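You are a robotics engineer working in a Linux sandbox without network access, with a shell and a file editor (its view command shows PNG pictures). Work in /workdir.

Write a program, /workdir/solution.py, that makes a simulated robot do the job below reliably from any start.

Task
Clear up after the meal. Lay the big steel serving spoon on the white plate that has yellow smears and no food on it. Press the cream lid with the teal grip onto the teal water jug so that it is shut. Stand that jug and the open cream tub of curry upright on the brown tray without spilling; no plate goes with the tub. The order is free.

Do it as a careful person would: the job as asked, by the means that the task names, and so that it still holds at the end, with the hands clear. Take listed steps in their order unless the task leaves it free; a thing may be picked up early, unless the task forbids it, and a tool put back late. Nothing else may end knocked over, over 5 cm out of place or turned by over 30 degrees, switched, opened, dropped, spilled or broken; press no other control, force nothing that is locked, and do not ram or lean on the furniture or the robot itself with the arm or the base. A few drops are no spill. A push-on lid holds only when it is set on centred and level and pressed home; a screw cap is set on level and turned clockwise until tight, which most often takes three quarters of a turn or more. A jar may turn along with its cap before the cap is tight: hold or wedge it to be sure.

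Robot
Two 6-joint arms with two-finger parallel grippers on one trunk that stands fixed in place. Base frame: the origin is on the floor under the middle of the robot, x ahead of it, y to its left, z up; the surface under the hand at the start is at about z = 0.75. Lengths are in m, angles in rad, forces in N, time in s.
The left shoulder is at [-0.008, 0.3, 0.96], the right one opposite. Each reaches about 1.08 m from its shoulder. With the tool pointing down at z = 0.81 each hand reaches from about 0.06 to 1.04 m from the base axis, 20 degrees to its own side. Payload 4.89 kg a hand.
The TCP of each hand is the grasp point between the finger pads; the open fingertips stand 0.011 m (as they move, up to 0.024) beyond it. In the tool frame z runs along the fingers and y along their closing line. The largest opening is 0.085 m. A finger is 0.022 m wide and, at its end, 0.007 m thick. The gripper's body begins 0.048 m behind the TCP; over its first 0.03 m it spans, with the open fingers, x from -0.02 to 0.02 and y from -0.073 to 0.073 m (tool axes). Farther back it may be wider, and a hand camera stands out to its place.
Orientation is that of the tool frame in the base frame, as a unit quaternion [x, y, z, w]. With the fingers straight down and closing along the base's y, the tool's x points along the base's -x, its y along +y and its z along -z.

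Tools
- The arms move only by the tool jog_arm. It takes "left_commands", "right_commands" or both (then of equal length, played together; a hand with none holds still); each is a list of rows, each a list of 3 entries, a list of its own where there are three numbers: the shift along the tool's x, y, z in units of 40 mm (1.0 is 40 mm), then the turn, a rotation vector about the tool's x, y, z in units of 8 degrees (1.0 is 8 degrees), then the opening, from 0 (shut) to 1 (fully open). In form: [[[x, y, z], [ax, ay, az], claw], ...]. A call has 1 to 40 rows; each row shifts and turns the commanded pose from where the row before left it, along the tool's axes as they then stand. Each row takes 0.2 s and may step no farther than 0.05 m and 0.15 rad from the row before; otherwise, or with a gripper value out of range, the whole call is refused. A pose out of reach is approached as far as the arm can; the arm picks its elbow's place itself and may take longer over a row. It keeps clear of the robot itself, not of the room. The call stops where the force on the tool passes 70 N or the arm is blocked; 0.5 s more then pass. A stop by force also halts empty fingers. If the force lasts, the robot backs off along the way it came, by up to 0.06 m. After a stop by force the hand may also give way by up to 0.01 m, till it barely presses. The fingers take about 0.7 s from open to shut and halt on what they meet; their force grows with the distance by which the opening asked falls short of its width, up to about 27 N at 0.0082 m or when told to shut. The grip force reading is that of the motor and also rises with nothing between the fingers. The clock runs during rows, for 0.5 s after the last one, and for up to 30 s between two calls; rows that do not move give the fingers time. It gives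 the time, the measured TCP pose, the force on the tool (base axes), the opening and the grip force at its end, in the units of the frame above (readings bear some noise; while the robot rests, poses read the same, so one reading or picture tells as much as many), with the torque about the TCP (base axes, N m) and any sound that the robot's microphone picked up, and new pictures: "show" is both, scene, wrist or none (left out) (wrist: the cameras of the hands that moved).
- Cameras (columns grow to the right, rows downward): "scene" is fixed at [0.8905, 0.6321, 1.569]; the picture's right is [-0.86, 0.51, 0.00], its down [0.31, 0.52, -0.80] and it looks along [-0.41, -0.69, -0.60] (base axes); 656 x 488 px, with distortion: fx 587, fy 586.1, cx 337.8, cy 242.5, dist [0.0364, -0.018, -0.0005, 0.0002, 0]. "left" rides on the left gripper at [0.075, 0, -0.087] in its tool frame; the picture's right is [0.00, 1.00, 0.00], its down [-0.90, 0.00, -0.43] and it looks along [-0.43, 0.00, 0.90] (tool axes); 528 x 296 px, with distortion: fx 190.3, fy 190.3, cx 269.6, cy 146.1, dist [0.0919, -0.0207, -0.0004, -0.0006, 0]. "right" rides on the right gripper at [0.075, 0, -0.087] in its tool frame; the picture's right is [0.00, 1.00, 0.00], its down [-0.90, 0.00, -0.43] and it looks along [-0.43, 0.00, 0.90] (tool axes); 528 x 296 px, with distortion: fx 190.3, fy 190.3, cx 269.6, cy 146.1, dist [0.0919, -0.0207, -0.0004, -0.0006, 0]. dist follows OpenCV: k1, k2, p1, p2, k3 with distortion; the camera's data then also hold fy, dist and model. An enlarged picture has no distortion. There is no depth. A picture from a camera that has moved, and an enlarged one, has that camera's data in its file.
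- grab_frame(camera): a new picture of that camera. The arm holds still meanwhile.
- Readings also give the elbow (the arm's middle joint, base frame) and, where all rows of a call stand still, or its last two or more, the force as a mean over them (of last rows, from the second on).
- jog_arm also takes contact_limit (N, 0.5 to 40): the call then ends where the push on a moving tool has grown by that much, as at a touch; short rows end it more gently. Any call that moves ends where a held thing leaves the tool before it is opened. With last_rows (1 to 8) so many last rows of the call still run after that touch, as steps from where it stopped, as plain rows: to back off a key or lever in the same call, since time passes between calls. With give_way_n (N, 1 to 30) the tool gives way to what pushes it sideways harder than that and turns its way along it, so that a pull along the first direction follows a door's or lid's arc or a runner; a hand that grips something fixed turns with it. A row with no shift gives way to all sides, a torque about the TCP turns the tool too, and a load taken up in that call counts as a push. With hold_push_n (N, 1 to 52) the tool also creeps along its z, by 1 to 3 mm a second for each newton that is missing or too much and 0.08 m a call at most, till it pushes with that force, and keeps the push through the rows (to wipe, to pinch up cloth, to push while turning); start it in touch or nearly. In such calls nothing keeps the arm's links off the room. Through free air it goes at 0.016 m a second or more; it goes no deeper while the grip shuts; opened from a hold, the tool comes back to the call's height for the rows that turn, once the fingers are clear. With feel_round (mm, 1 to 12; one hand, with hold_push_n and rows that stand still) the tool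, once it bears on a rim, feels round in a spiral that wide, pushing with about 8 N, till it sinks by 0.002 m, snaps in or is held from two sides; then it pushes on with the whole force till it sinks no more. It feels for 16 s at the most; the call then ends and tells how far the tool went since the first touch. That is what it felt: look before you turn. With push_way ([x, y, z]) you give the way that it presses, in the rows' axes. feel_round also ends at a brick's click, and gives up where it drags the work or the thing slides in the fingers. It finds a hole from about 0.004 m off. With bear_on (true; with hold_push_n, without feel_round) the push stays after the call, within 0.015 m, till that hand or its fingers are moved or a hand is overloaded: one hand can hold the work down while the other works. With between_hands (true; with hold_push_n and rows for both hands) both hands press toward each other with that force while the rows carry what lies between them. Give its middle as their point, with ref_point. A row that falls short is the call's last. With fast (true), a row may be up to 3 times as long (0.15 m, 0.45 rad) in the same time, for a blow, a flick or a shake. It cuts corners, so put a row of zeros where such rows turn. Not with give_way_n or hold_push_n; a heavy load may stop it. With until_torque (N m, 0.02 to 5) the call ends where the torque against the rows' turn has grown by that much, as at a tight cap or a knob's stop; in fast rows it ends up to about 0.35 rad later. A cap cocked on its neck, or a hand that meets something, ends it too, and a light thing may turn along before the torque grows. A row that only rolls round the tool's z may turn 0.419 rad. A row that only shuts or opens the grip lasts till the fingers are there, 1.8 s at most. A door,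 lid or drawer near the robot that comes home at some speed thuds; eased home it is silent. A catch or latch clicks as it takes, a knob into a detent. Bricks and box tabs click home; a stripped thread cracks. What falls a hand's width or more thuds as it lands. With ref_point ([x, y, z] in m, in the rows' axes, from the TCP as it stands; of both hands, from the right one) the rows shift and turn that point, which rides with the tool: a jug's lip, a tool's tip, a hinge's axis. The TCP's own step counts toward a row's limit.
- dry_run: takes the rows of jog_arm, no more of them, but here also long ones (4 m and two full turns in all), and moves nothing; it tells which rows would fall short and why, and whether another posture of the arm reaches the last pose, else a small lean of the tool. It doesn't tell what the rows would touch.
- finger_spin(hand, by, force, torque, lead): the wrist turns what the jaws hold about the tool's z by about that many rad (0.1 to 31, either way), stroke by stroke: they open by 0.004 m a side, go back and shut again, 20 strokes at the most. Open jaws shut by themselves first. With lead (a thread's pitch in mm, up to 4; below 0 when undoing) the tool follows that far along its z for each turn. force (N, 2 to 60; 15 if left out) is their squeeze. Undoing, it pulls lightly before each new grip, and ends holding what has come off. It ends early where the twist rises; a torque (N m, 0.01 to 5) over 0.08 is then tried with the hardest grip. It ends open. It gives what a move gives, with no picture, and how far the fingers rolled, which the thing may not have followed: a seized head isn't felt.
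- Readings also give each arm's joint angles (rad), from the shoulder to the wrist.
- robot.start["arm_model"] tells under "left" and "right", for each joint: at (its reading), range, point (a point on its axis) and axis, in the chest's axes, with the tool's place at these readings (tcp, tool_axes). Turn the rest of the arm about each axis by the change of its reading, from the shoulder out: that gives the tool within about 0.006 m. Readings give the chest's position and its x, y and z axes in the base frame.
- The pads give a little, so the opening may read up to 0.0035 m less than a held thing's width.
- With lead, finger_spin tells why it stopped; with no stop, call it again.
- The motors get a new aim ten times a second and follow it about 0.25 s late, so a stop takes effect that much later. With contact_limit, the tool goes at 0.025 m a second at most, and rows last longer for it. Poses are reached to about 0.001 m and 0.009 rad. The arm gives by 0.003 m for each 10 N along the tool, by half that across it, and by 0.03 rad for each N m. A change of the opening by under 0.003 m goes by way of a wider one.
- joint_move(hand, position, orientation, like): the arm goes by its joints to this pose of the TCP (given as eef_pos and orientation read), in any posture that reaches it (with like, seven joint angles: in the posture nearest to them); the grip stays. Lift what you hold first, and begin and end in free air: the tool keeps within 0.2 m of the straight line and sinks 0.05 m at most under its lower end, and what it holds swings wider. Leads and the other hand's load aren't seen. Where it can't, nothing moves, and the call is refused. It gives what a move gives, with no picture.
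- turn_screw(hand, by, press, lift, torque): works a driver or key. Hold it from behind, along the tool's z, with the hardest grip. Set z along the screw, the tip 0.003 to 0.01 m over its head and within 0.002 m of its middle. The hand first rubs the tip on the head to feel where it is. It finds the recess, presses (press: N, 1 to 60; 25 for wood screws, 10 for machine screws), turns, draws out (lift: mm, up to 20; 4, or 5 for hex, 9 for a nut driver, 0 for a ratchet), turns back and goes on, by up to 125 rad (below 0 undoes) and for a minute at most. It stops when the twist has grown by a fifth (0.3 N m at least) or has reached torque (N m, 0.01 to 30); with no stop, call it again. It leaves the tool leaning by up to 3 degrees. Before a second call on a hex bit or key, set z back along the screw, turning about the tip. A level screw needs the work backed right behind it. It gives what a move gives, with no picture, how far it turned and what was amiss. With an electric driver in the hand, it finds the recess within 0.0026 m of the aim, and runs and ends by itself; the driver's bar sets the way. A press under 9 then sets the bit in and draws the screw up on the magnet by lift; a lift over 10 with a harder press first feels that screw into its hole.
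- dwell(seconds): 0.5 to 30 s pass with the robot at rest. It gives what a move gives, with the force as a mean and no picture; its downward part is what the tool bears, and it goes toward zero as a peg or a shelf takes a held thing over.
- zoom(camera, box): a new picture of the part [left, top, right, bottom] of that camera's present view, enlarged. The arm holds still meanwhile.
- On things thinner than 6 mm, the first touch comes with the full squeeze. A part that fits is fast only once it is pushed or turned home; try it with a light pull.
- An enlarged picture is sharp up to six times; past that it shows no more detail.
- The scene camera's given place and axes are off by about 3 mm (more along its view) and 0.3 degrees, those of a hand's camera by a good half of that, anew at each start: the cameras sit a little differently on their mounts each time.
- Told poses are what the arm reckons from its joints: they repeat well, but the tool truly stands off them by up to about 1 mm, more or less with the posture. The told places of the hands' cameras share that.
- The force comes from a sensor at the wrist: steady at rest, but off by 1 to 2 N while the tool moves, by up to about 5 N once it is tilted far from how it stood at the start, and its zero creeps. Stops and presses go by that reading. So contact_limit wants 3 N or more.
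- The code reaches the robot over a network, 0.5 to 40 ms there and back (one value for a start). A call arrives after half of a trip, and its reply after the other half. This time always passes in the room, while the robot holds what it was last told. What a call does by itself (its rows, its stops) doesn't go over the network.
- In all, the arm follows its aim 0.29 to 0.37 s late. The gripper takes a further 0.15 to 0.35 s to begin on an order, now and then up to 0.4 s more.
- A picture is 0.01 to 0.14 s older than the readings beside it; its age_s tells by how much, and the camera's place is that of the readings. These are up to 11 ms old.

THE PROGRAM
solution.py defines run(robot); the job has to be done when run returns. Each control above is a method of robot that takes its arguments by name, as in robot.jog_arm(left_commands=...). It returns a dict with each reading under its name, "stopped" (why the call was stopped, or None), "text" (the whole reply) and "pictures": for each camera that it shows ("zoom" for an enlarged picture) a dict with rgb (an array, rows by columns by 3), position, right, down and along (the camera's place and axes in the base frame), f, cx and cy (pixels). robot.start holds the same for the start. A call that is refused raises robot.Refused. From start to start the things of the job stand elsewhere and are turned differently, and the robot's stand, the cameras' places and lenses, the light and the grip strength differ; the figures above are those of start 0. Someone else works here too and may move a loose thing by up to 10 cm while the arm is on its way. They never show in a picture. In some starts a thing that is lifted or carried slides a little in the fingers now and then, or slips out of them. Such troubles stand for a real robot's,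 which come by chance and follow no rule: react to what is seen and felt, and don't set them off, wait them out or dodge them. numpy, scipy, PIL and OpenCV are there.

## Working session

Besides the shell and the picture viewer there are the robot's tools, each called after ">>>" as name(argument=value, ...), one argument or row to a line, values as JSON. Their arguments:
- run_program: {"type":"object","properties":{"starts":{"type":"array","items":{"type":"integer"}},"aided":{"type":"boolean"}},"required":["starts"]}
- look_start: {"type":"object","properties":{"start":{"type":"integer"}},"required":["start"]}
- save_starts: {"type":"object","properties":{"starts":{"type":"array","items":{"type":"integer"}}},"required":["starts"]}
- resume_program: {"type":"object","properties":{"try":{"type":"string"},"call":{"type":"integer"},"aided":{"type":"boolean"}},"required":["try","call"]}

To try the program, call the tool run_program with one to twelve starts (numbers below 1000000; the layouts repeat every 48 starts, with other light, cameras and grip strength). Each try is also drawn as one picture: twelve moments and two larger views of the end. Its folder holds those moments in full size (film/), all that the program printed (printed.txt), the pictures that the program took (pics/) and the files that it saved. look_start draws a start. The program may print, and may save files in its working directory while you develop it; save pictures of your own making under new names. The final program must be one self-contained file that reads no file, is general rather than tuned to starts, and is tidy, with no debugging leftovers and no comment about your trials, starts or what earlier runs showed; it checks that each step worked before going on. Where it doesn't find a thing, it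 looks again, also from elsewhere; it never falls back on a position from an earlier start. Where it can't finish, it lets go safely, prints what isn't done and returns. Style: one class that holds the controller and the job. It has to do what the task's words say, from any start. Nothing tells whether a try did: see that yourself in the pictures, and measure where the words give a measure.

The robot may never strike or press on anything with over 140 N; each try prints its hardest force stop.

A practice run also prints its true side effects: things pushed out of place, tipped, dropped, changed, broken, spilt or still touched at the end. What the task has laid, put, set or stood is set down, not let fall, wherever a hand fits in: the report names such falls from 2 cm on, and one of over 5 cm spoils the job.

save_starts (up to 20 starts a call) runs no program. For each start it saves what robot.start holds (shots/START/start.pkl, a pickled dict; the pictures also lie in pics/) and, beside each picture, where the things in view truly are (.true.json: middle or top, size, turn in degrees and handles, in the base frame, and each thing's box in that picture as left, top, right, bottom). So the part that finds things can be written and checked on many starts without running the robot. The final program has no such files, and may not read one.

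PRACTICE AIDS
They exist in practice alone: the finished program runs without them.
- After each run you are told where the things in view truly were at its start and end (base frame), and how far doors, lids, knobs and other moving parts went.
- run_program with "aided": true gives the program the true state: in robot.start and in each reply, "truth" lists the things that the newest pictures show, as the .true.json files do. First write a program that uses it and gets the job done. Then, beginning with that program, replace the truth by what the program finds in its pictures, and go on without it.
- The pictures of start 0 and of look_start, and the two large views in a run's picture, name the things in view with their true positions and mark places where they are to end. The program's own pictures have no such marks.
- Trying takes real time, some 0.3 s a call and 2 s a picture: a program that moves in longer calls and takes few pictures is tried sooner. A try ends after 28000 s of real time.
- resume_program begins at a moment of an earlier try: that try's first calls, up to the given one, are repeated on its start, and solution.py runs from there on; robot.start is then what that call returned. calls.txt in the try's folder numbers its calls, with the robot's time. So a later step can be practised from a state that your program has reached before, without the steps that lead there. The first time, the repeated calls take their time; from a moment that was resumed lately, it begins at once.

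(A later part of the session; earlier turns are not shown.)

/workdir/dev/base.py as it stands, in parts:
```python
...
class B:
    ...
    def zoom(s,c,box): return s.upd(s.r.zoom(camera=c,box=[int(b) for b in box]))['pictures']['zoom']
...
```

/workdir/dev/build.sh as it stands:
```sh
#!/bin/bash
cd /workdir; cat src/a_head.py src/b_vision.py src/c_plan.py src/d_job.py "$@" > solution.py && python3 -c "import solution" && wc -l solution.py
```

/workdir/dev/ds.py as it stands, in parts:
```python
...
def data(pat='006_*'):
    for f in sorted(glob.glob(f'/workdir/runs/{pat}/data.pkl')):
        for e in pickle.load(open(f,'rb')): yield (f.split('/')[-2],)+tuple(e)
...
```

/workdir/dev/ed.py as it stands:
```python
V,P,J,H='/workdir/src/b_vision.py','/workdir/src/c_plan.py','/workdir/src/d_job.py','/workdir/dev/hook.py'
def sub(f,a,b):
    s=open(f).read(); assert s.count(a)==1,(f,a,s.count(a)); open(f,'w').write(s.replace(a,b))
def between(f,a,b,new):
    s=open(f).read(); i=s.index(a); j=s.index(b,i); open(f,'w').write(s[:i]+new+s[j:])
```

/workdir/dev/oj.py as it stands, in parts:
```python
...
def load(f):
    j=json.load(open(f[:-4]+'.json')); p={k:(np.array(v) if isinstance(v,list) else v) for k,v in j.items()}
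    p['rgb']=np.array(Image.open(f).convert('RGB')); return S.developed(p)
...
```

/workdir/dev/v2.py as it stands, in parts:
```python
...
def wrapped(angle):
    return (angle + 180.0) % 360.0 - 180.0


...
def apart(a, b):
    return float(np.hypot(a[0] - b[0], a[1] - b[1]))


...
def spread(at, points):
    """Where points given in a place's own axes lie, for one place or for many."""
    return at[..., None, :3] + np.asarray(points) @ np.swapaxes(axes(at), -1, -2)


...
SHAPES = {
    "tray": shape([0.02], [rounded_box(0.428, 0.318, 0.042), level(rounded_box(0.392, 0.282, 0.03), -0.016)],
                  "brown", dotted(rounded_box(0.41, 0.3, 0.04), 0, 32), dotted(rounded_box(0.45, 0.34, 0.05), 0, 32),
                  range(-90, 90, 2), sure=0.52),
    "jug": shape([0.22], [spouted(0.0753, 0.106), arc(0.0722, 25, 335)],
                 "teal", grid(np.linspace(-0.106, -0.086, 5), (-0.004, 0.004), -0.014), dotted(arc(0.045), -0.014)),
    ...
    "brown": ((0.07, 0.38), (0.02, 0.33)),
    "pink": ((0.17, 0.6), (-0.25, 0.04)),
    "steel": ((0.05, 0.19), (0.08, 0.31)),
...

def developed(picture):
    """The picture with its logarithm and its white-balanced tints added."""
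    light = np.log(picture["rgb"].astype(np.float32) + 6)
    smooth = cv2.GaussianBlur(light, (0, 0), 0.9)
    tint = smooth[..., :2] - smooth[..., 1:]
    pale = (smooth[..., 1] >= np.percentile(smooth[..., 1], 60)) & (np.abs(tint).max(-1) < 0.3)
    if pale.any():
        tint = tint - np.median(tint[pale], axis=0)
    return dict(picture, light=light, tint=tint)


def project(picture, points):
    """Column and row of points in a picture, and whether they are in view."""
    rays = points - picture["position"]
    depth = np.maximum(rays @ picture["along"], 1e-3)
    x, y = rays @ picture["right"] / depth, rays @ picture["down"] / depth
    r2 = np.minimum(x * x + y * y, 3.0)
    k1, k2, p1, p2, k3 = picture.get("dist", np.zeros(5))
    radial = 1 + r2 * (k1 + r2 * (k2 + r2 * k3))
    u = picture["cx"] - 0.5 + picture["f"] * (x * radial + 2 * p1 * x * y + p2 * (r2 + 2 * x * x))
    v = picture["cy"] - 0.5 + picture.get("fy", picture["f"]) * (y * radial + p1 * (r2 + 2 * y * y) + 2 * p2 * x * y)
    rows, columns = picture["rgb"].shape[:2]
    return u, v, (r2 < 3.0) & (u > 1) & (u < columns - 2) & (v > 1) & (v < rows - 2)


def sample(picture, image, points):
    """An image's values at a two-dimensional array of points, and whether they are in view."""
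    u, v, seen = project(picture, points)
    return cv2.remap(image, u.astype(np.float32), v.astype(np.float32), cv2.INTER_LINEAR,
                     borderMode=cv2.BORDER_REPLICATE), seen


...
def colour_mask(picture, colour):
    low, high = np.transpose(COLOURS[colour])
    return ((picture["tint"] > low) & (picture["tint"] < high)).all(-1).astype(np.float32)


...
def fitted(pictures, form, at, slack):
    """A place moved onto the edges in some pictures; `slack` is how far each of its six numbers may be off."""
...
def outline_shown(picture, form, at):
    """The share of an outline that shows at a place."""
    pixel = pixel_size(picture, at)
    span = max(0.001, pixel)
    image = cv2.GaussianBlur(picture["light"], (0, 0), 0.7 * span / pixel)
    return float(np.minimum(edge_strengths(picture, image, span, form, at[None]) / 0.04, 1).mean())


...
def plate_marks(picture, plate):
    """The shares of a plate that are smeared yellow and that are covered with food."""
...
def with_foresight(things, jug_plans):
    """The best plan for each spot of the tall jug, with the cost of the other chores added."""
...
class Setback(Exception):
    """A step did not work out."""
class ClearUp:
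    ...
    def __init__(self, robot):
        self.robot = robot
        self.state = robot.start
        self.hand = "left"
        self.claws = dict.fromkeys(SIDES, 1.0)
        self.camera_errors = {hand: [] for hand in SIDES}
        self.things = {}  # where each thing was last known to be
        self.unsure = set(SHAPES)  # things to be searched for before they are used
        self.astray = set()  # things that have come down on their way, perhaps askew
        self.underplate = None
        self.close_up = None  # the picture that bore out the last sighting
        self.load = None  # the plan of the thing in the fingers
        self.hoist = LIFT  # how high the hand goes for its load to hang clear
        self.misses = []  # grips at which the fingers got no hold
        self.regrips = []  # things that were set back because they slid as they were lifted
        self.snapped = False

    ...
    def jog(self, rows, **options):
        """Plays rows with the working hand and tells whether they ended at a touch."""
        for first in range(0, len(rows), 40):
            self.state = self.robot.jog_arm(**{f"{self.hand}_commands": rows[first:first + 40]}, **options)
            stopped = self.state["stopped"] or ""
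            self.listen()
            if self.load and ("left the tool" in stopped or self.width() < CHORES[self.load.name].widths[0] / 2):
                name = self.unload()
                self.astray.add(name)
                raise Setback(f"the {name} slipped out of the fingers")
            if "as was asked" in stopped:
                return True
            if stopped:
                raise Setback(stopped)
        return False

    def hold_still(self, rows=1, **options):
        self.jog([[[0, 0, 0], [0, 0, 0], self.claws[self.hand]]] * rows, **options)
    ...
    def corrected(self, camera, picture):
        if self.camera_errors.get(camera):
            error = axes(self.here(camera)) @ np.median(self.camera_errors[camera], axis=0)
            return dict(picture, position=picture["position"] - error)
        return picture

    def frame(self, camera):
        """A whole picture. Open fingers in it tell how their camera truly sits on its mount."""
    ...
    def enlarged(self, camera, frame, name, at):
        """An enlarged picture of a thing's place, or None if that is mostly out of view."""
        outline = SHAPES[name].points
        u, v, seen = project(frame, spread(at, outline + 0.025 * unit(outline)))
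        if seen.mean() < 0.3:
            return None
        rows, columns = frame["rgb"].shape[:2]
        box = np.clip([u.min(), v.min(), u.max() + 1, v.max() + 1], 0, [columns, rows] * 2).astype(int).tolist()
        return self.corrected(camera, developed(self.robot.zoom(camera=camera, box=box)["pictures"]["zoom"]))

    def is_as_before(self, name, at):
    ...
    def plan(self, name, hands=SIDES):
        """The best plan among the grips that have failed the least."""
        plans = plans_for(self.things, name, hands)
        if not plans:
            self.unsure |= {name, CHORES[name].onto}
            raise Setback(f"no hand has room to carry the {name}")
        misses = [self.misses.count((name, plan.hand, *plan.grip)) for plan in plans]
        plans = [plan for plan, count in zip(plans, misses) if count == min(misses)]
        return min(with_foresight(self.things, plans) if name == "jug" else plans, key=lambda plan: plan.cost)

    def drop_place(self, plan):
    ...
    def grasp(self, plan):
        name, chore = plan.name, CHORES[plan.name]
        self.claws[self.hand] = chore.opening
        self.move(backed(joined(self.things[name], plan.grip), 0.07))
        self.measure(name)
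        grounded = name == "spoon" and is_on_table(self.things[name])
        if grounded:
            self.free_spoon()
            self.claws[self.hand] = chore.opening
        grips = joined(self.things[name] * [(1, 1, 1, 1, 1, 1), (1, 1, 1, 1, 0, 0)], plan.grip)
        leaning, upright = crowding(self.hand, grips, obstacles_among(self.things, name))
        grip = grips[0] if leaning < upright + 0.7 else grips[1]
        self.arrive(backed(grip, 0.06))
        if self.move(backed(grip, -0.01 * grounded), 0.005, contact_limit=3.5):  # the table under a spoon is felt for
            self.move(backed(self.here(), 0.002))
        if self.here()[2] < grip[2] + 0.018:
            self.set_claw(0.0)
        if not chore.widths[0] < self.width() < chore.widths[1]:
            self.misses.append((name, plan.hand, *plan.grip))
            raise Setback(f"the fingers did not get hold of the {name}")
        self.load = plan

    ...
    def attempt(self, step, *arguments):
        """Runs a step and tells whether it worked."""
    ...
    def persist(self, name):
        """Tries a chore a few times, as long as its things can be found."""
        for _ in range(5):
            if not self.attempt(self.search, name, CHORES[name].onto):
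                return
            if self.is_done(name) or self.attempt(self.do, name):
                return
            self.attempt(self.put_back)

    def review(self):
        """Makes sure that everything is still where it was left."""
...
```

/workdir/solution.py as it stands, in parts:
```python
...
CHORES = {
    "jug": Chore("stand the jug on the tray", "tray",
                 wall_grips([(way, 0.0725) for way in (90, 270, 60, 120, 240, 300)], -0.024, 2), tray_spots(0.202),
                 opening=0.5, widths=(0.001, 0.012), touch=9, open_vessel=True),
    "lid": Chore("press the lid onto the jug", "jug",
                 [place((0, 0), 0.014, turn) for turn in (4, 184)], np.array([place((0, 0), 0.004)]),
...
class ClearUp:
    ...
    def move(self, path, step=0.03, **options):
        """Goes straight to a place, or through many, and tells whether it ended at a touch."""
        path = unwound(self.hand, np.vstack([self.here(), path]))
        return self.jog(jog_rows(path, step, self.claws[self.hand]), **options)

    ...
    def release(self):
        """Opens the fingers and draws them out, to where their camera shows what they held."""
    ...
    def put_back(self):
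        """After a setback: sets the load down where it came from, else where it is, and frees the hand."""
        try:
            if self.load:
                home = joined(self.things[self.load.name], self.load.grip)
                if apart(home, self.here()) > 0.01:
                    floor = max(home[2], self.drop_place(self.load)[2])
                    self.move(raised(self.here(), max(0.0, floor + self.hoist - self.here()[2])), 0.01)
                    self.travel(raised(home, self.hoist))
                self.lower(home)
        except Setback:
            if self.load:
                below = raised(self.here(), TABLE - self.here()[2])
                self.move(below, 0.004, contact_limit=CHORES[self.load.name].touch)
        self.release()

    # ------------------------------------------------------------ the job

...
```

```bash
cd /workdir && ls runs/*/data.pkl | wc -l; ls runs/*/data.pkl | tail -50; df -h . | tail -1; nproc
```

```text
103
runs/014_start109/data.pkl
runs/014_start110/data.pkl
runs/014_start111/data.pkl
runs/014_start114/data.pkl
runs/014_start98/data.pkl
runs/014_start99/data.pkl
runs/015_start104/data.pkl
runs/016_start100/data.pkl
runs/016_start101/data.pkl
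runs/016_start103/data.pkl
runs/016_start104/data.pkl
runs/016_start109/data.pkl
runs/017_start101/data.pkl
runs/017_start105/data.pkl
runs/017_start106/data.pkl
runs/017_start109/data.pkl
runs/018_start101/data.pkl
runs/019_start101/data.pkl
runs/019_start13/data.pkl
runs/019_start144/data.pkl
runs/019_start145/data.pkl
runs/019_start146/data.pkl
runs/019_start147/data.pkl
runs/019_start148/data.pkl
runs/019_start149/data.pkl
runs/020_start150/data.pkl
runs/020_start151/data.pkl
runs/020_start152/data.pkl
runs/020_start153/data.pkl
runs/020_start154/data.pkl
runs/020_start157/data.pkl
runs/025_start318273/data.pkl
runs/026_start200/data.pkl
runs/026_start201/data.pkl
runs/026_start202/data.pkl
runs/026_start203/data.pkl
runs/026_start204/data.pkl
runs/026_start205/data.pkl
runs/027_start318273/data.pkl
runs/028_start318273/data.pkl
runs/029_start201/data.pkl
runs/029_start203/data.pkl
runs/029_start204/data.pkl
runs/029_start205/data.pkl
runs/029_start206/data.pkl
runs/030_start201/data.pkl
runs/030_start203/data.pkl
runs/030_start204/data.pkl
runs/030_start205/data.pkl
runs/030_start206/data.pkl
/dev/vda        252G  9.0G   73G  12% /
2
```

```bash
cd /workdir && md5sum solution.py && cat > dev/wb2.py <<'EOF'
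# tints on the things' patches in enlarged pictures: own white against the white of the frame before
import glob,pickle,sys,numpy as np,cv2
sys.path.insert(0,'/workdir')
import importlib.util
spec=importlib.util.spec_from_file_location('S','/workdir/dev/v2.py'); S=importlib.util.module_from_spec(spec); spec.loader.exec_module(S)
from multiprocessing import Pool
np.set_printoptions(precision=3,suppress=True,linewidth=200)
def raw(rgb):
    light=np.log(rgb.astype(np.float32)+6); smooth=cv2.GaussianBlur(light,(0,0),.9); tint=smooth[...,:2]-smooth[...,1:]
    pale=(smooth[...,1]>=np.percentile(smooth[...,1],60))&(np.abs(tint).max(-1)<.3)
    return light,tint,(np.median(tint[pale],axis=0) if pale.any() else np.zeros(2,np.float32))
def one(f):
    cv2.setNumThreads(1); out=[]; white=None
    try: D=pickle.load(open(f,'rb'))
    except Exception: return out
    for k,e in enumerate(D):
        if len(e)!=6: continue
        name,p,near,radius,most,t=e
        if radius==0: continue
        if radius>.04: white=raw(p['rgb'])[2]; continue
        form=S.SHAPES.get(name)
        if form is None or t is None or white is None: continue
        true=S.apart(near,t)<.02
        if name not in('plate','other jug'):
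            folds=2 if name in('tub','tray') else 1
            true=true and abs(S.wrapped(folds*(near[3]-t[3])))<20
        at=np.zeros(6); at[:len(near)]=near
        light,tint,own=raw(p['rgb']); row=[]
        for w in(own,white):
            q=dict(p,light=light,tint=tint-w)
            if name=='plate':
                try: row.append((*S.plate_marks(q,at),0,0))
                except Exception: row.append((0,0,0,0))
            else:
                mask=S.colour_mask(q,form.colour)
                a,b=(c[s].sum()/max(s.sum(),1) for c,s in (S.sample(q,mask,S.spread(at[None],x)) for x in(form.patch,form.halo)))
                row.append((min(1,.2+1.6*a)*(1-.7*b),a,*np.median(S.sample(q,q['tint'],S.spread(at[None],form.patch))[0][0],0)))
        out.append((f,k,name,true,np.array(row)))
    return out
if __name__=='__main__':
    fs=sorted(glob.glob('runs/*/data.pkl'))
    R=sum(Pool(2).map(one,fs),[]); pickle.dump(R,open('/tmp/wb2.pkl','wb'))
    q=[0,1,5,50,95,99,100]
    for name in S.SHAPES:
        for true in(True,False):
            A=np.array([r[4] for r in R if r[2]==name and r[3]==true])
            if not len(A): continue
            print(name,true,len(A))
            for i,lab in enumerate(('own  ','frame')):
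                print('  ',lab,np.percentile(A[:,i,0],q),*( [np.percentile(A[:,i,1],q)] if name=='plate' else [np.percentile(A[:,i,j],[1,5,50,95,99]) for j in(2,3)] if true else []))
EOF
time timeout 560 python3 dev/wb2.py 2>&1 | tail -60
```

```text
a0bcbf8bec7333114a998cd2c3bbcd27  solution.py
tray True 492
   own   [0.558 0.721 0.857 0.998 1.    1.    1.   ] [0.037 0.095 0.217 0.246 0.256] [0.101 0.119 0.193 0.235 0.251]
   frame [0.541 0.721 0.828 0.991 1.    1.    1.   ] [0.036 0.094 0.225 0.252 0.264] [0.089 0.115 0.205 0.242 0.259]
tray False 446
   own   [0.507 0.58  0.663 0.847 0.974 1.    1.   ]
   frame [0.533 0.585 0.669 0.847 0.978 1.    1.   ]
jug True 477
   own   [0.577 0.825 1.    1.    1.    1.    1.   ] [-0.488 -0.477 -0.444 -0.285 -0.111] [-0.127 -0.092 -0.048 -0.021  0.01 ]
   frame [0.647 0.946 1.    1.    1.    1.    1.   ] [-0.483 -0.474 -0.444 -0.267 -0.109] [-0.064 -0.06  -0.046 -0.015  0.024]
jug False 654
   own   [0.2   0.599 0.859 1.    1.    1.    1.   ]
   frame [0.2   0.733 0.869 1.    1.    1.    1.   ]
lid True 351
   own   [0.781 0.956 1.    1.    1.    1.    1.   ] [-0.441 -0.427 -0.406 -0.383 -0.348] [-0.108 -0.097 -0.036  0.001  0.009]
   frame [0.781 0.956 1.    1.    1.    1.    1.   ] [-0.433 -0.423 -0.401 -0.366 -0.331] [-0.045 -0.041 -0.02   0.02   0.042]
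lid False 106
   own   [0.2   0.206 0.573 0.803 1.    1.    1.   ]
   frame [0.2   0.213 0.606 0.824 1.    1.    1.   ]
tub True 366
   own   [0.712 0.81  1.    1.    1.    1.    1.   ] [0.229 0.278 0.317 0.334 0.339] [0.521 0.953 1.489 2.044 2.085]
   frame [0.764 0.81  1.    1.    1.    1.    1.   ] [0.242 0.285 0.325 0.341 0.342] [0.567 0.961 1.503 2.054 2.095]
tub False 96
   own   [0.507 0.514 0.64  0.869 1.    1.    1.   ]
   frame [0.507 0.514 0.64  0.869 1.    1.    1.   ]
spoon True 676
   own   [0.645 0.79  0.868 1.    1.    1.    1.   ] [0.084 0.089 0.106 0.126 0.136] [0.116 0.128 0.158 0.221 0.242]
   frame [0.645 0.77  0.864 1.    1.    1.    1.   ] [0.085 0.091 0.106 0.126 0.138] [0.126 0.134 0.164 0.225 0.245]
spoon False 334
   own   [0.186 0.2   0.345 0.789 1.    1.    1.   ]
   frame [0.198 0.293 0.462 0.863 1.    1.    1.   ]
plate True 400
   own   [0.132 0.219 0.236 0.279 0.355 0.392 0.409] [0.    0.    0.    0.001 0.011 0.025 0.032]
   frame [0.132 0.219 0.236 0.278 0.354 0.391 0.409] [0.    0.    0.    0.001 0.011 0.018 0.027]
plate False 92
   own   [0.    0.    0.001 0.195 0.407 0.747 0.764] [0.    0.    0.    0.    0.335 0.343 0.343]
   frame [0.    0.    0.001 0.194 0.407 0.747 0.764] [0.    0.    0.    0.    0.338 0.348 0.349]
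other jug True 89
   own   [0.295 0.299 1.    1.    1.    1.    1.   ] [0.041 0.254 0.308 0.316 0.323] [-0.123 -0.113 -0.104 -0.093 -0.032]
   frame [0.281 0.371 1.    1.    1.    1.    1.   ] [0.051 0.301 0.314 0.327 0.333] [-0.117 -0.116 -0.108 -0.1   -0.096]
other jug False 4
   own   [0.703 0.704 0.707 0.755 0.856 0.866 0.869]
   frame [0.703 0.704 0.707 0.755 0.856 0.866 0.869]
real	1m21.596s
user	2m24.132s
sys	0m8.365s
```

```bash
cd /workdir && python3 - <<'EOF'
import pickle,numpy as np
from PIL import Image
np.set_printoptions(precision=3,suppress=True,linewidth=200)
R=pickle.load(open('/tmp/wb2.pkl','rb'))
ims=[]
for r in R:
    if r[2]=='other jug' and r[3] and r[4][:,0].min()<.9:
        print(r[0],r[1],r[4].tolist())
        D=pickle.load(open(r[0],'rb'))
        k=r[1]
        while D[k][3]<.04: k-=1
        ims+= [D[k][1]['rgb'],D[r[1]][1]['rgb']]
M=Image.new('RGB',(1056,296*((len(ims)+1)//2)))
for k,a in enumerate(ims):
    im=Image.fromarray(a); im.thumbnail((528,296)); M.paste(im,((k%2)*528,(k//2)*296))
M.save('view/m3.png')
EOF
```

```text
runs/014_start104/data.pkl 17 [[0.30000000000000004, 0.0625, 0.04329370707273483, -0.03265739232301712], [0.38300781250000004, 0.1143798828125, 0.055647604167461395, -0.10790419578552246]]
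runs/016_start104/data.pkl 20 [[0.2947265625, 0.0592041015625, 0.025265831500291824, -0.029626790434122086], [0.28125, 0.05078125, 0.017971891909837723, -0.10397285223007202]]
```

View /workdir/view/m3.png

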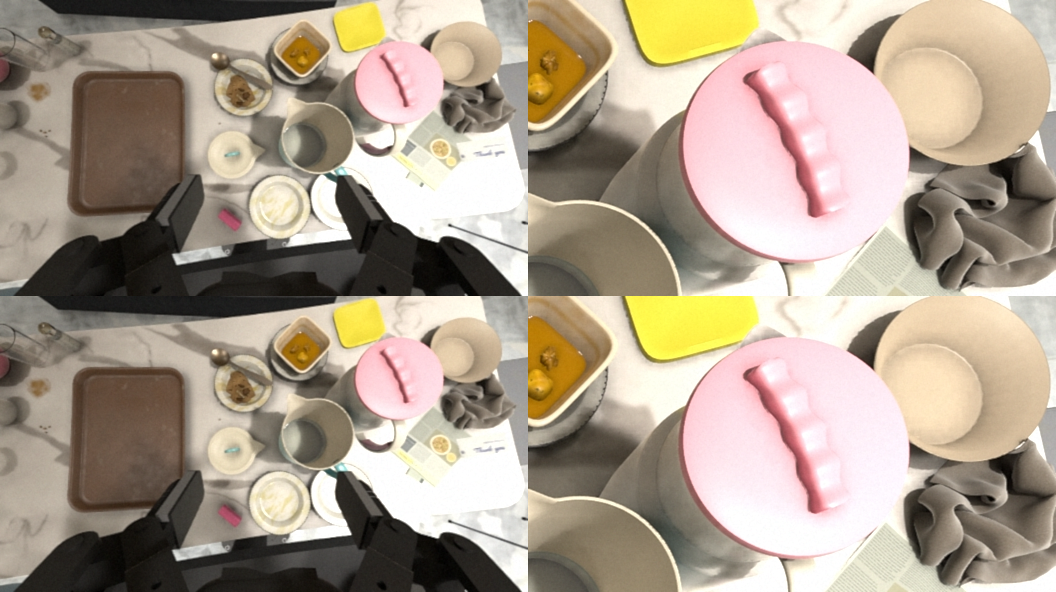

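```bash
cd /workdir && ls runs/031_start298797 && cat > dev/wb3.py <<'EOF'
import glob,pickle,sys,numpy as np,cv2
sys.path.insert(0,'/workdir/dev')
from wb2 import S,raw
from multiprocessing import Pool
def one(f):
    cv2.setNumThreads(1); out=[]
    try: D=[e for e in pickle.load(open(f,'rb')) if len(e)==6]
    except Exception: return out
    T=[e[5] for e in D if e[0]=='other jug' and e[5] is not None]
    if not T: return out
    at=np.zeros(6); at[:3]=T[0][:3]; form=S.SHAPES['other jug']; done=set()
    for k,(name,p,near,radius,most,t) in enumerate(D):
        if radius<.04: continue
        key=tuple(np.round(p['position'],2))
        if key in done or p['position'][2]<1.2: continue
        done.add(key)
        if not S.project(p,S.spread(at,form.halo))[2].all(): continue
        light,tint,w=raw(p['rgb']); q=dict(p,light=light,tint=tint-w)
        a=S.fitted([q],form,at,(.004,.004,0,0,0,0)); o=S.outline_shown(q,form,a)
        if o<.6: continue
        out.append((f,k,o,w,*[S.sample(q,q['tint'],S.spread(a[None],x))[0][0] for x in(form.patch,form.halo)],q['tint'][::6,::6].reshape(-1,2)))
    return out
if __name__=='__main__':
    R=sum(Pool(2).map(one,sorted(glob.glob('runs/*/data.pkl'))),[]); pickle.dump(R,open('/tmp/wb3.pkl','wb')); print(len(R))
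EOF
time python3 dev/wb3.py && python3 - <<'EOF'
import pickle,numpy as np
np.set_printoptions(precision=3,suppress=True,linewidth=200)
R=pickle.load(open('/tmp/wb3.pkl','rb'))
P=np.array([r[4] for r in R]);H=np.array([r[5] for r in R]);O=np.array([r[2] for r in R]);W=np.array([r[3] for r in R]);A=np.array([r[6] for r in R])
q=[0,1,2,5,20,50,95,100]
print('white',np.percentile(W,q,axis=0).T); print('patch',np.percentile(np.median(P,1),q,axis=0).T); print('outline',np.percentile(O,q))
for b in [((.17,.6),(-.25,.04)),((.1,.6),(-.25,0)),((.05,.6),(-.25,-.03)),((.02,.6),(-.25,-.04)),((0,.6),(-.25,-.05)),((-.03,.6),(-.25,-.05))]:
    lo,hi=np.transpose(b); m=lambda X:((X>lo)&(X<hi)).all(-1).mean(-1)
    c=np.minimum(1,.2+1.6*m(P))*(1-.7*m(H)); print(b,np.percentile(c,q),'missed',int((c*O<.6).sum()),'share of frame',np.percentile(m(A),[50,95,100]))
EOF
```

```text
calls.txt
film
film.png
pics
printed.txt
solution.py
217
white [[-0.046 -0.037 -0.031 -0.021 -0.001  0.026  0.065  0.122]
 [-0.03  -0.029 -0.022 -0.016  0.019  0.052  0.099  0.162]]
patch [[ 0.074  0.116  0.158  0.265  0.302  0.316  0.334  0.338]
 [-0.121 -0.117 -0.117 -0.115 -0.112 -0.107 -0.1   -0.092]]
outline [0.613 0.71  0.727 0.822 0.89  0.925 0.99  1.   ]
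((0.17, 0.6), (-0.25, 0.04)) [0.3   0.616 0.726 0.825 1.    1.    1.    1.   ] missed 5 share of frame [0.018 0.046 0.06 ]
((0.1, 0.6), (-0.25, 0)) [0.738 0.745 0.781 0.825 1.    1.    1.    1.   ] missed 1 share of frame [0.021 0.049 0.061]
((0.05, 0.6), (-0.25, -0.03)) [0.738 0.738 0.781 0.781 1.    1.    1.    1.   ] missed 2 share of frame [0.03  0.049 0.06 ]
((0.02, 0.6), (-0.25, -0.04)) [0.738 0.781 0.781 0.781 1.    1.    1.    1.   ] missed 2 share of frame [0.039 0.054 0.06 ]
((0, 0.6), (-0.25, -0.05)) [0.781 0.825 0.825 0.869 1.    1.    1.    1.   ] missed 1 share of frame [0.044 0.061 0.078]
((-0.03, 0.6), (-0.25, -0.05)) [0.738 0.781 0.781 0.825 1.    1.    1.    1.   ] missed 2 share of frame [0.077 0.111 0.125]
real	0m20.252s
user	0m28.962s
sys	0m3.065s
```

```bash
cd /workdir && python3 - <<'EOF'
import glob,json
n=0;m=0
for d in sorted(glob.glob('shots/*')):
    names=set()
    for f in glob.glob(d+'/**/*.true.json',recursive=True):
        j=json.load(open(f)); j=j if isinstance(j,list) else next(v for v in j.values() if isinstance(v,list))
        names|={(t['name'],round(t.get('size',[0])[0],3)) for t in j}
    n+=1; ok=any(a=='jug lid' and abs(b-.162)<.004 for a,b in names); m+=ok
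    if not ok: print(d,[x for x in names if 'jug' in x[0]])
print(m,'of',n)
EOF
grep -l "nowhere" runs/02[1-4]_*/printed.txt runs/031_*/printed.txt; cat runs/031_start298797/printed.txt | cut -c1-220 | head -8
```

```text
20 of 20
runs/031_start298797/printed.txt
Setback: the other jug is nowhere to be seen.
Setback: stopped in row 10 (right hand): the arm was blocked (forearm on something outside); the commanded pose is now the measured one.
Setback: stopped in row 10 (right hand): the arm was blocked (forearm on something outside); the commanded pose is now the measured one.
Setback: stopped in row 9 (right hand): the arm was blocked (forearm on something outside); the commanded pose is now the measured one.
Setback: stopped in row 9 (right hand): the arm was blocked (forearm on something outside); the commanded pose is now the measured one.
Setback: stopped in row 10 (right hand): the arm was blocked (forearm on something outside); the commanded pose is now the measured one.
Setback: stopped in row 10 (right hand): the arm was blocked (forearm on something outside); the commanded pose is now the measured one.
Setback: stopped in row 10 (right hand): the arm was blocked (forearm on something outside); the commanded pose is now the measured one.
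```

```bash
cd /workdir && cp -r src dev/src_v2 && python3 - <<'EOF'
import sys; sys.path.insert(0,'dev')
from ed import *
between(V,'def developed(picture):','def project(','''def developed(picture, white=None):
    """The picture with its logarithm and its tints added, balanced by a given white or else by its pale parts."""
    light = np.log(picture["rgb"].astype(np.float32) + 6)
    smooth = cv2.GaussianBlur(light, (0, 0), 0.9)
    tint = smooth[..., :2] - smooth[..., 1:]
    if white is None:
        pale = (smooth[..., 1] >= np.percentile(smooth[..., 1], 60)) & (np.abs(tint).max(-1) < 0.3)
        white = np.median(tint[pale], axis=0) if pale.any() else 0.0
    return dict(picture, light=light, tint=tint - white, white=white)


''')
sub(V,'"pink": ((0.17, 0.6), (-0.25, 0.04)),','"pink": ((0.05, 0.6), (-0.25, -0.03)),')
sub(J,'''        return self.corrected(camera, developed(self.robot.zoom(camera=camera, box=box)["pictures"]["zoom"]))
''','''        picture = self.robot.zoom(camera=camera, box=box)["pictures"]["zoom"]
        return self.corrected(camera, developed(picture, frame["white"]))
''')
sub(J,'''        self.misses = []  # grips at which the fingers got no hold
''','''        self.choice = None  # the thing, hand and grip of the latest plan
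        self.misses = []  # choices with which the arm was stopped or the fingers got no hold
''')
sub(J,'''            if stopped:
                raise Setback(stopped)
''','''            if stopped:
                self.misses.append(self.choice)
                self.unsure.add("other jug")  # the tallest thing may not stand where it was thought to
                raise Setback(stopped)
''')
sub(J,'''        return min(with_foresight(self.things, plans) if name == "jug" else plans, key=lambda plan: plan.cost)
''','''        best = min(with_foresight(self.things, plans) if name == "jug" else plans, key=lambda plan: plan.cost)
        self.choice = (name, best.hand, *best.grip)
        return best
''')
sub(J,'''            self.misses.append((name, plan.hand, *plan.grip))
''','''            self.misses.append(self.choice)
''')
sub(J,'''            self.attempt(self.put_back)
''','''            self.attempt(self.put_back)
            self.attempt(self.search, "other jug")
''')
EOF
dev/build.sh; awk 'length>120' solution.py | wc -l; diff dev/v2.py solution.py
```

```text
1011 solution.py
0
170c170
<     "pink": ((0.17, 0.6), (-0.25, 0.04)),
---
>     "pink": ((0.05, 0.6), (-0.25, -0.03)),
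177,178c177,178
< def developed(picture):
<     """The picture with its logarithm and its white-balanced tints added."""
---
> def developed(picture, white=None):
>     """The picture with its logarithm and its tints added, balanced by a given white or else by its pale parts."""
182,185c182,185
<     pale = (smooth[..., 1] >= np.percentile(smooth[..., 1], 60)) & (np.abs(tint).max(-1) < 0.3)
<     if pale.any():
<         tint = tint - np.median(tint[pale], axis=0)
<     return dict(picture, light=light, tint=tint)
---
>     if white is None:
>         pale = (smooth[..., 1] >= np.percentile(smooth[..., 1], 60)) & (np.abs(tint).max(-1) < 0.3)
>         white = np.median(tint[pale], axis=0) if pale.any() else 0.0
>     return dict(picture, light=light, tint=tint - white, white=white)
549c549,550
<         self.misses = []  # grips at which the fingers got no hold
---
>         self.choice = None  # the thing, hand and grip of the latest plan
>         self.misses = []  # choices with which the arm was stopped or the fingers got no hold
589a591,592
>                 self.misses.append(self.choice)
>                 self.unsure.add("other jug")  # the tallest thing may not stand where it was thought to
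659c662,663
<         return self.corrected(camera, developed(self.robot.zoom(camera=camera, box=box)["pictures"]["zoom"]))
---
>         picture = self.robot.zoom(camera=camera, box=box)["pictures"]["zoom"]
>         return self.corrected(camera, developed(picture, frame["white"]))
746c750,752
<         return min(with_foresight(self.things, plans) if name == "jug" else plans, key=lambda plan: plan.cost)
---
>         best = min(with_foresight(self.things, plans) if name == "jug" else plans, key=lambda plan: plan.cost)
>         self.choice = (name, best.hand, *best.grip)
>         return best
817c823
<             self.misses.append((name, plan.hand, *plan.grip))
---
>             self.misses.append(self.choice)
980a987
>             self.attempt(self.search, "other jug")
```

```bash
cd /workdir && python3 - <<'EOF'
import sys; sys.path.insert(0,'dev')
from ed import *
sub(J,'''                self.move(below, 0.004, contact_limit=CHORES[self.load.name].touch)
        self.release()
''','''                self.move(below, 0.004, contact_limit=CHORES[self.load.name].touch)
        finally:
            self.release()
''')
EOF
dev/build.sh; awk 'length>120' solution.py | wc -l; grep -n -E "truth|open\(|pickle|dev only" solution.py; md5sum solution.py; cp solution.py dev/v3.py
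```

```text
1012 solution.py
0
d9aa637221e43873aefce9d882e3ec1a  solution.py
```

>>> run_program(
  starts=[298797,318273,104],
)

```text
start 298797: the program ran to its end; ended at 206 s after 146 calls; force stops 0; side effects: none; picture: runs/032_start298797/film.png
truly, at the start (base frame, m): serving spoon middle [0.767, -0.157, 0.78], turned -125.0 degrees; curry plate middle [0.346, -0.217, 0.764], turned -50.0 degrees; water jug middle [0.51, -0.314, 0.859], turned 28.0 degrees; canteen tray middle [0.557, 0.194, 0.761], turned -180.0 degrees; food tub middle [0.799, -0.345, 0.788], turned -52.0 degrees; jug lid middle [0.601, -0.47, 0.997], turned 2.0 degrees; water jug middle [0.579, -0.471, 0.869], turned 2.0 degrees; jug lid middle [0.52, -0.106, 0.764], turned -90.0 degrees; toothpick holder middle [0.329, -0.061, 0.764], turned -46.0 degrees; holder cap middle [0.305, -0.084, 0.764], turned -49.0 degrees; chicken scrap middle [0.68, -0.132, 0.765], turned -117.0 degrees; chicken bone middle [0.695, -0.139, 0.766], turned -142.0 degrees; chicken scrap middle [0.701, -0.159, 0.767], turned -70.0 degrees
truly, at the end (base frame, m): serving spoon middle [0.353, -0.227, 0.777], turned -49.0 degrees; curry plate middle [0.346, -0.217, 0.764], turned -50.0 degrees; water jug middle [0.446, 0.189, 0.863], turned 47.0 degrees; canteen tray middle [0.557, 0.194, 0.761], turned -180.0 degrees; food tub middle [0.66, 0.158, 0.787], turned -60.0 degrees; jug lid middle [0.601, -0.47, 0.997], turned 2.0 degrees
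All done.

start 318273: the program ran to its end; ended at 237 s after 169 calls; force stops 0; side effects: none; picture: runs/032_start318273/film.png
truly, at the start (base frame, m): serving spoon middle [0.767, -0.107, 0.78], turned -125.0 degrees; curry plate middle [0.346, -0.167, 0.764], turned -50.0 degrees; water jug middle [0.51, -0.264, 0.859], turned 28.0 degrees; canteen tray middle [0.619, 0.264, 0.761], turned 4.0 degrees; food tub middle [0.799, -0.295, 0.788], turned -52.0 degrees; jug lid middle [0.601, -0.42, 0.997], turned 2.0 degrees; water jug middle [0.579, -0.421, 0.869], turned 2.0 degrees
truly, at the end (base frame, m): serving spoon middle [0.36, -0.176, 0.776], turned -38.0 degrees; curry plate middle [0.346, -0.167, 0.764], turned -50.0 degrees; water jug middle [0.72, 0.272, 0.863], turned 37.0 degrees; canteen tray middle [0.619, 0.264, 0.761], turned 4.0 degrees; food tub middle [0.516, 0.301, 0.787], turned -26.0 degrees; jug lid middle [0.601, -0.42, 0.997], turned 2.0 degrees
All done.

start 104: the program ran to its end; ended at 220 s after 154 calls; force stops 0; side effects: none; picture: runs/032_start104/film.png
truly, at the start (base frame, m): serving spoon middle [0.717, -0.107, 0.78], turned -125.0 degrees; curry plate middle [0.296, -0.167, 0.764], turned -50.0 degrees; water jug middle [0.46, -0.264, 0.859], turned 28.0 degrees; canteen tray middle [0.552, 0.254, 0.761], turned 174.0 degrees; food tub middle [0.749, -0.295, 0.788], turned -52.0 degrees; jug lid middle [0.551, -0.42, 0.997], turned 2.0 degrees; water jug middle [0.529, -0.421, 0.869], turned 2.0 degrees
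truly, at the end (base frame, m): serving spoon middle [0.303, -0.173, 0.777], turned -44.0 degrees; curry plate middle [0.296, -0.167, 0.764], turned -50.0 degrees; water jug middle [0.445, 0.308, 0.863], turned 28.0 degrees; canteen tray middle [0.552, 0.254, 0.761], turned 174.0 degrees; food tub middle [0.651, 0.216, 0.787], turned 114.0 degrees; jug lid middle [0.551, -0.42, 0.997], turned 2.0 degrees
All done.
```

```bash
cd /workdir && python3 - <<'EOF'
import glob,random
used={int(d.split('start')[1]) for d in glob.glob('runs/*_start*') if d.split('start')[1].isdigit()}
random.seed(77); L=list(range(48)); random.shuffle(L)
S=[random.randrange(100,20800)*48+l for l in L]
assert not used&set(S)
for i in range(4): print(S[i*12:i*12+12])
EOF
```

```text
[912148, 730246, 129580, 850990, 172309, 432504, 704338, 991067, 873114, 195881, 557533, 837965]
[93492, 640334, 920997, 957339, 839942, 394579, 349496, 905553, 747602, 638067, 222407, 609274]
[24952, 60043, 86975, 784614, 66842, 567961, 685541, 190255, 407473, 797537, 890016, 773744]
[92823, 746409, 154556, 236675, 473886, 840258, 149191, 31821, 768447, 559932, 658292, 910096]
```

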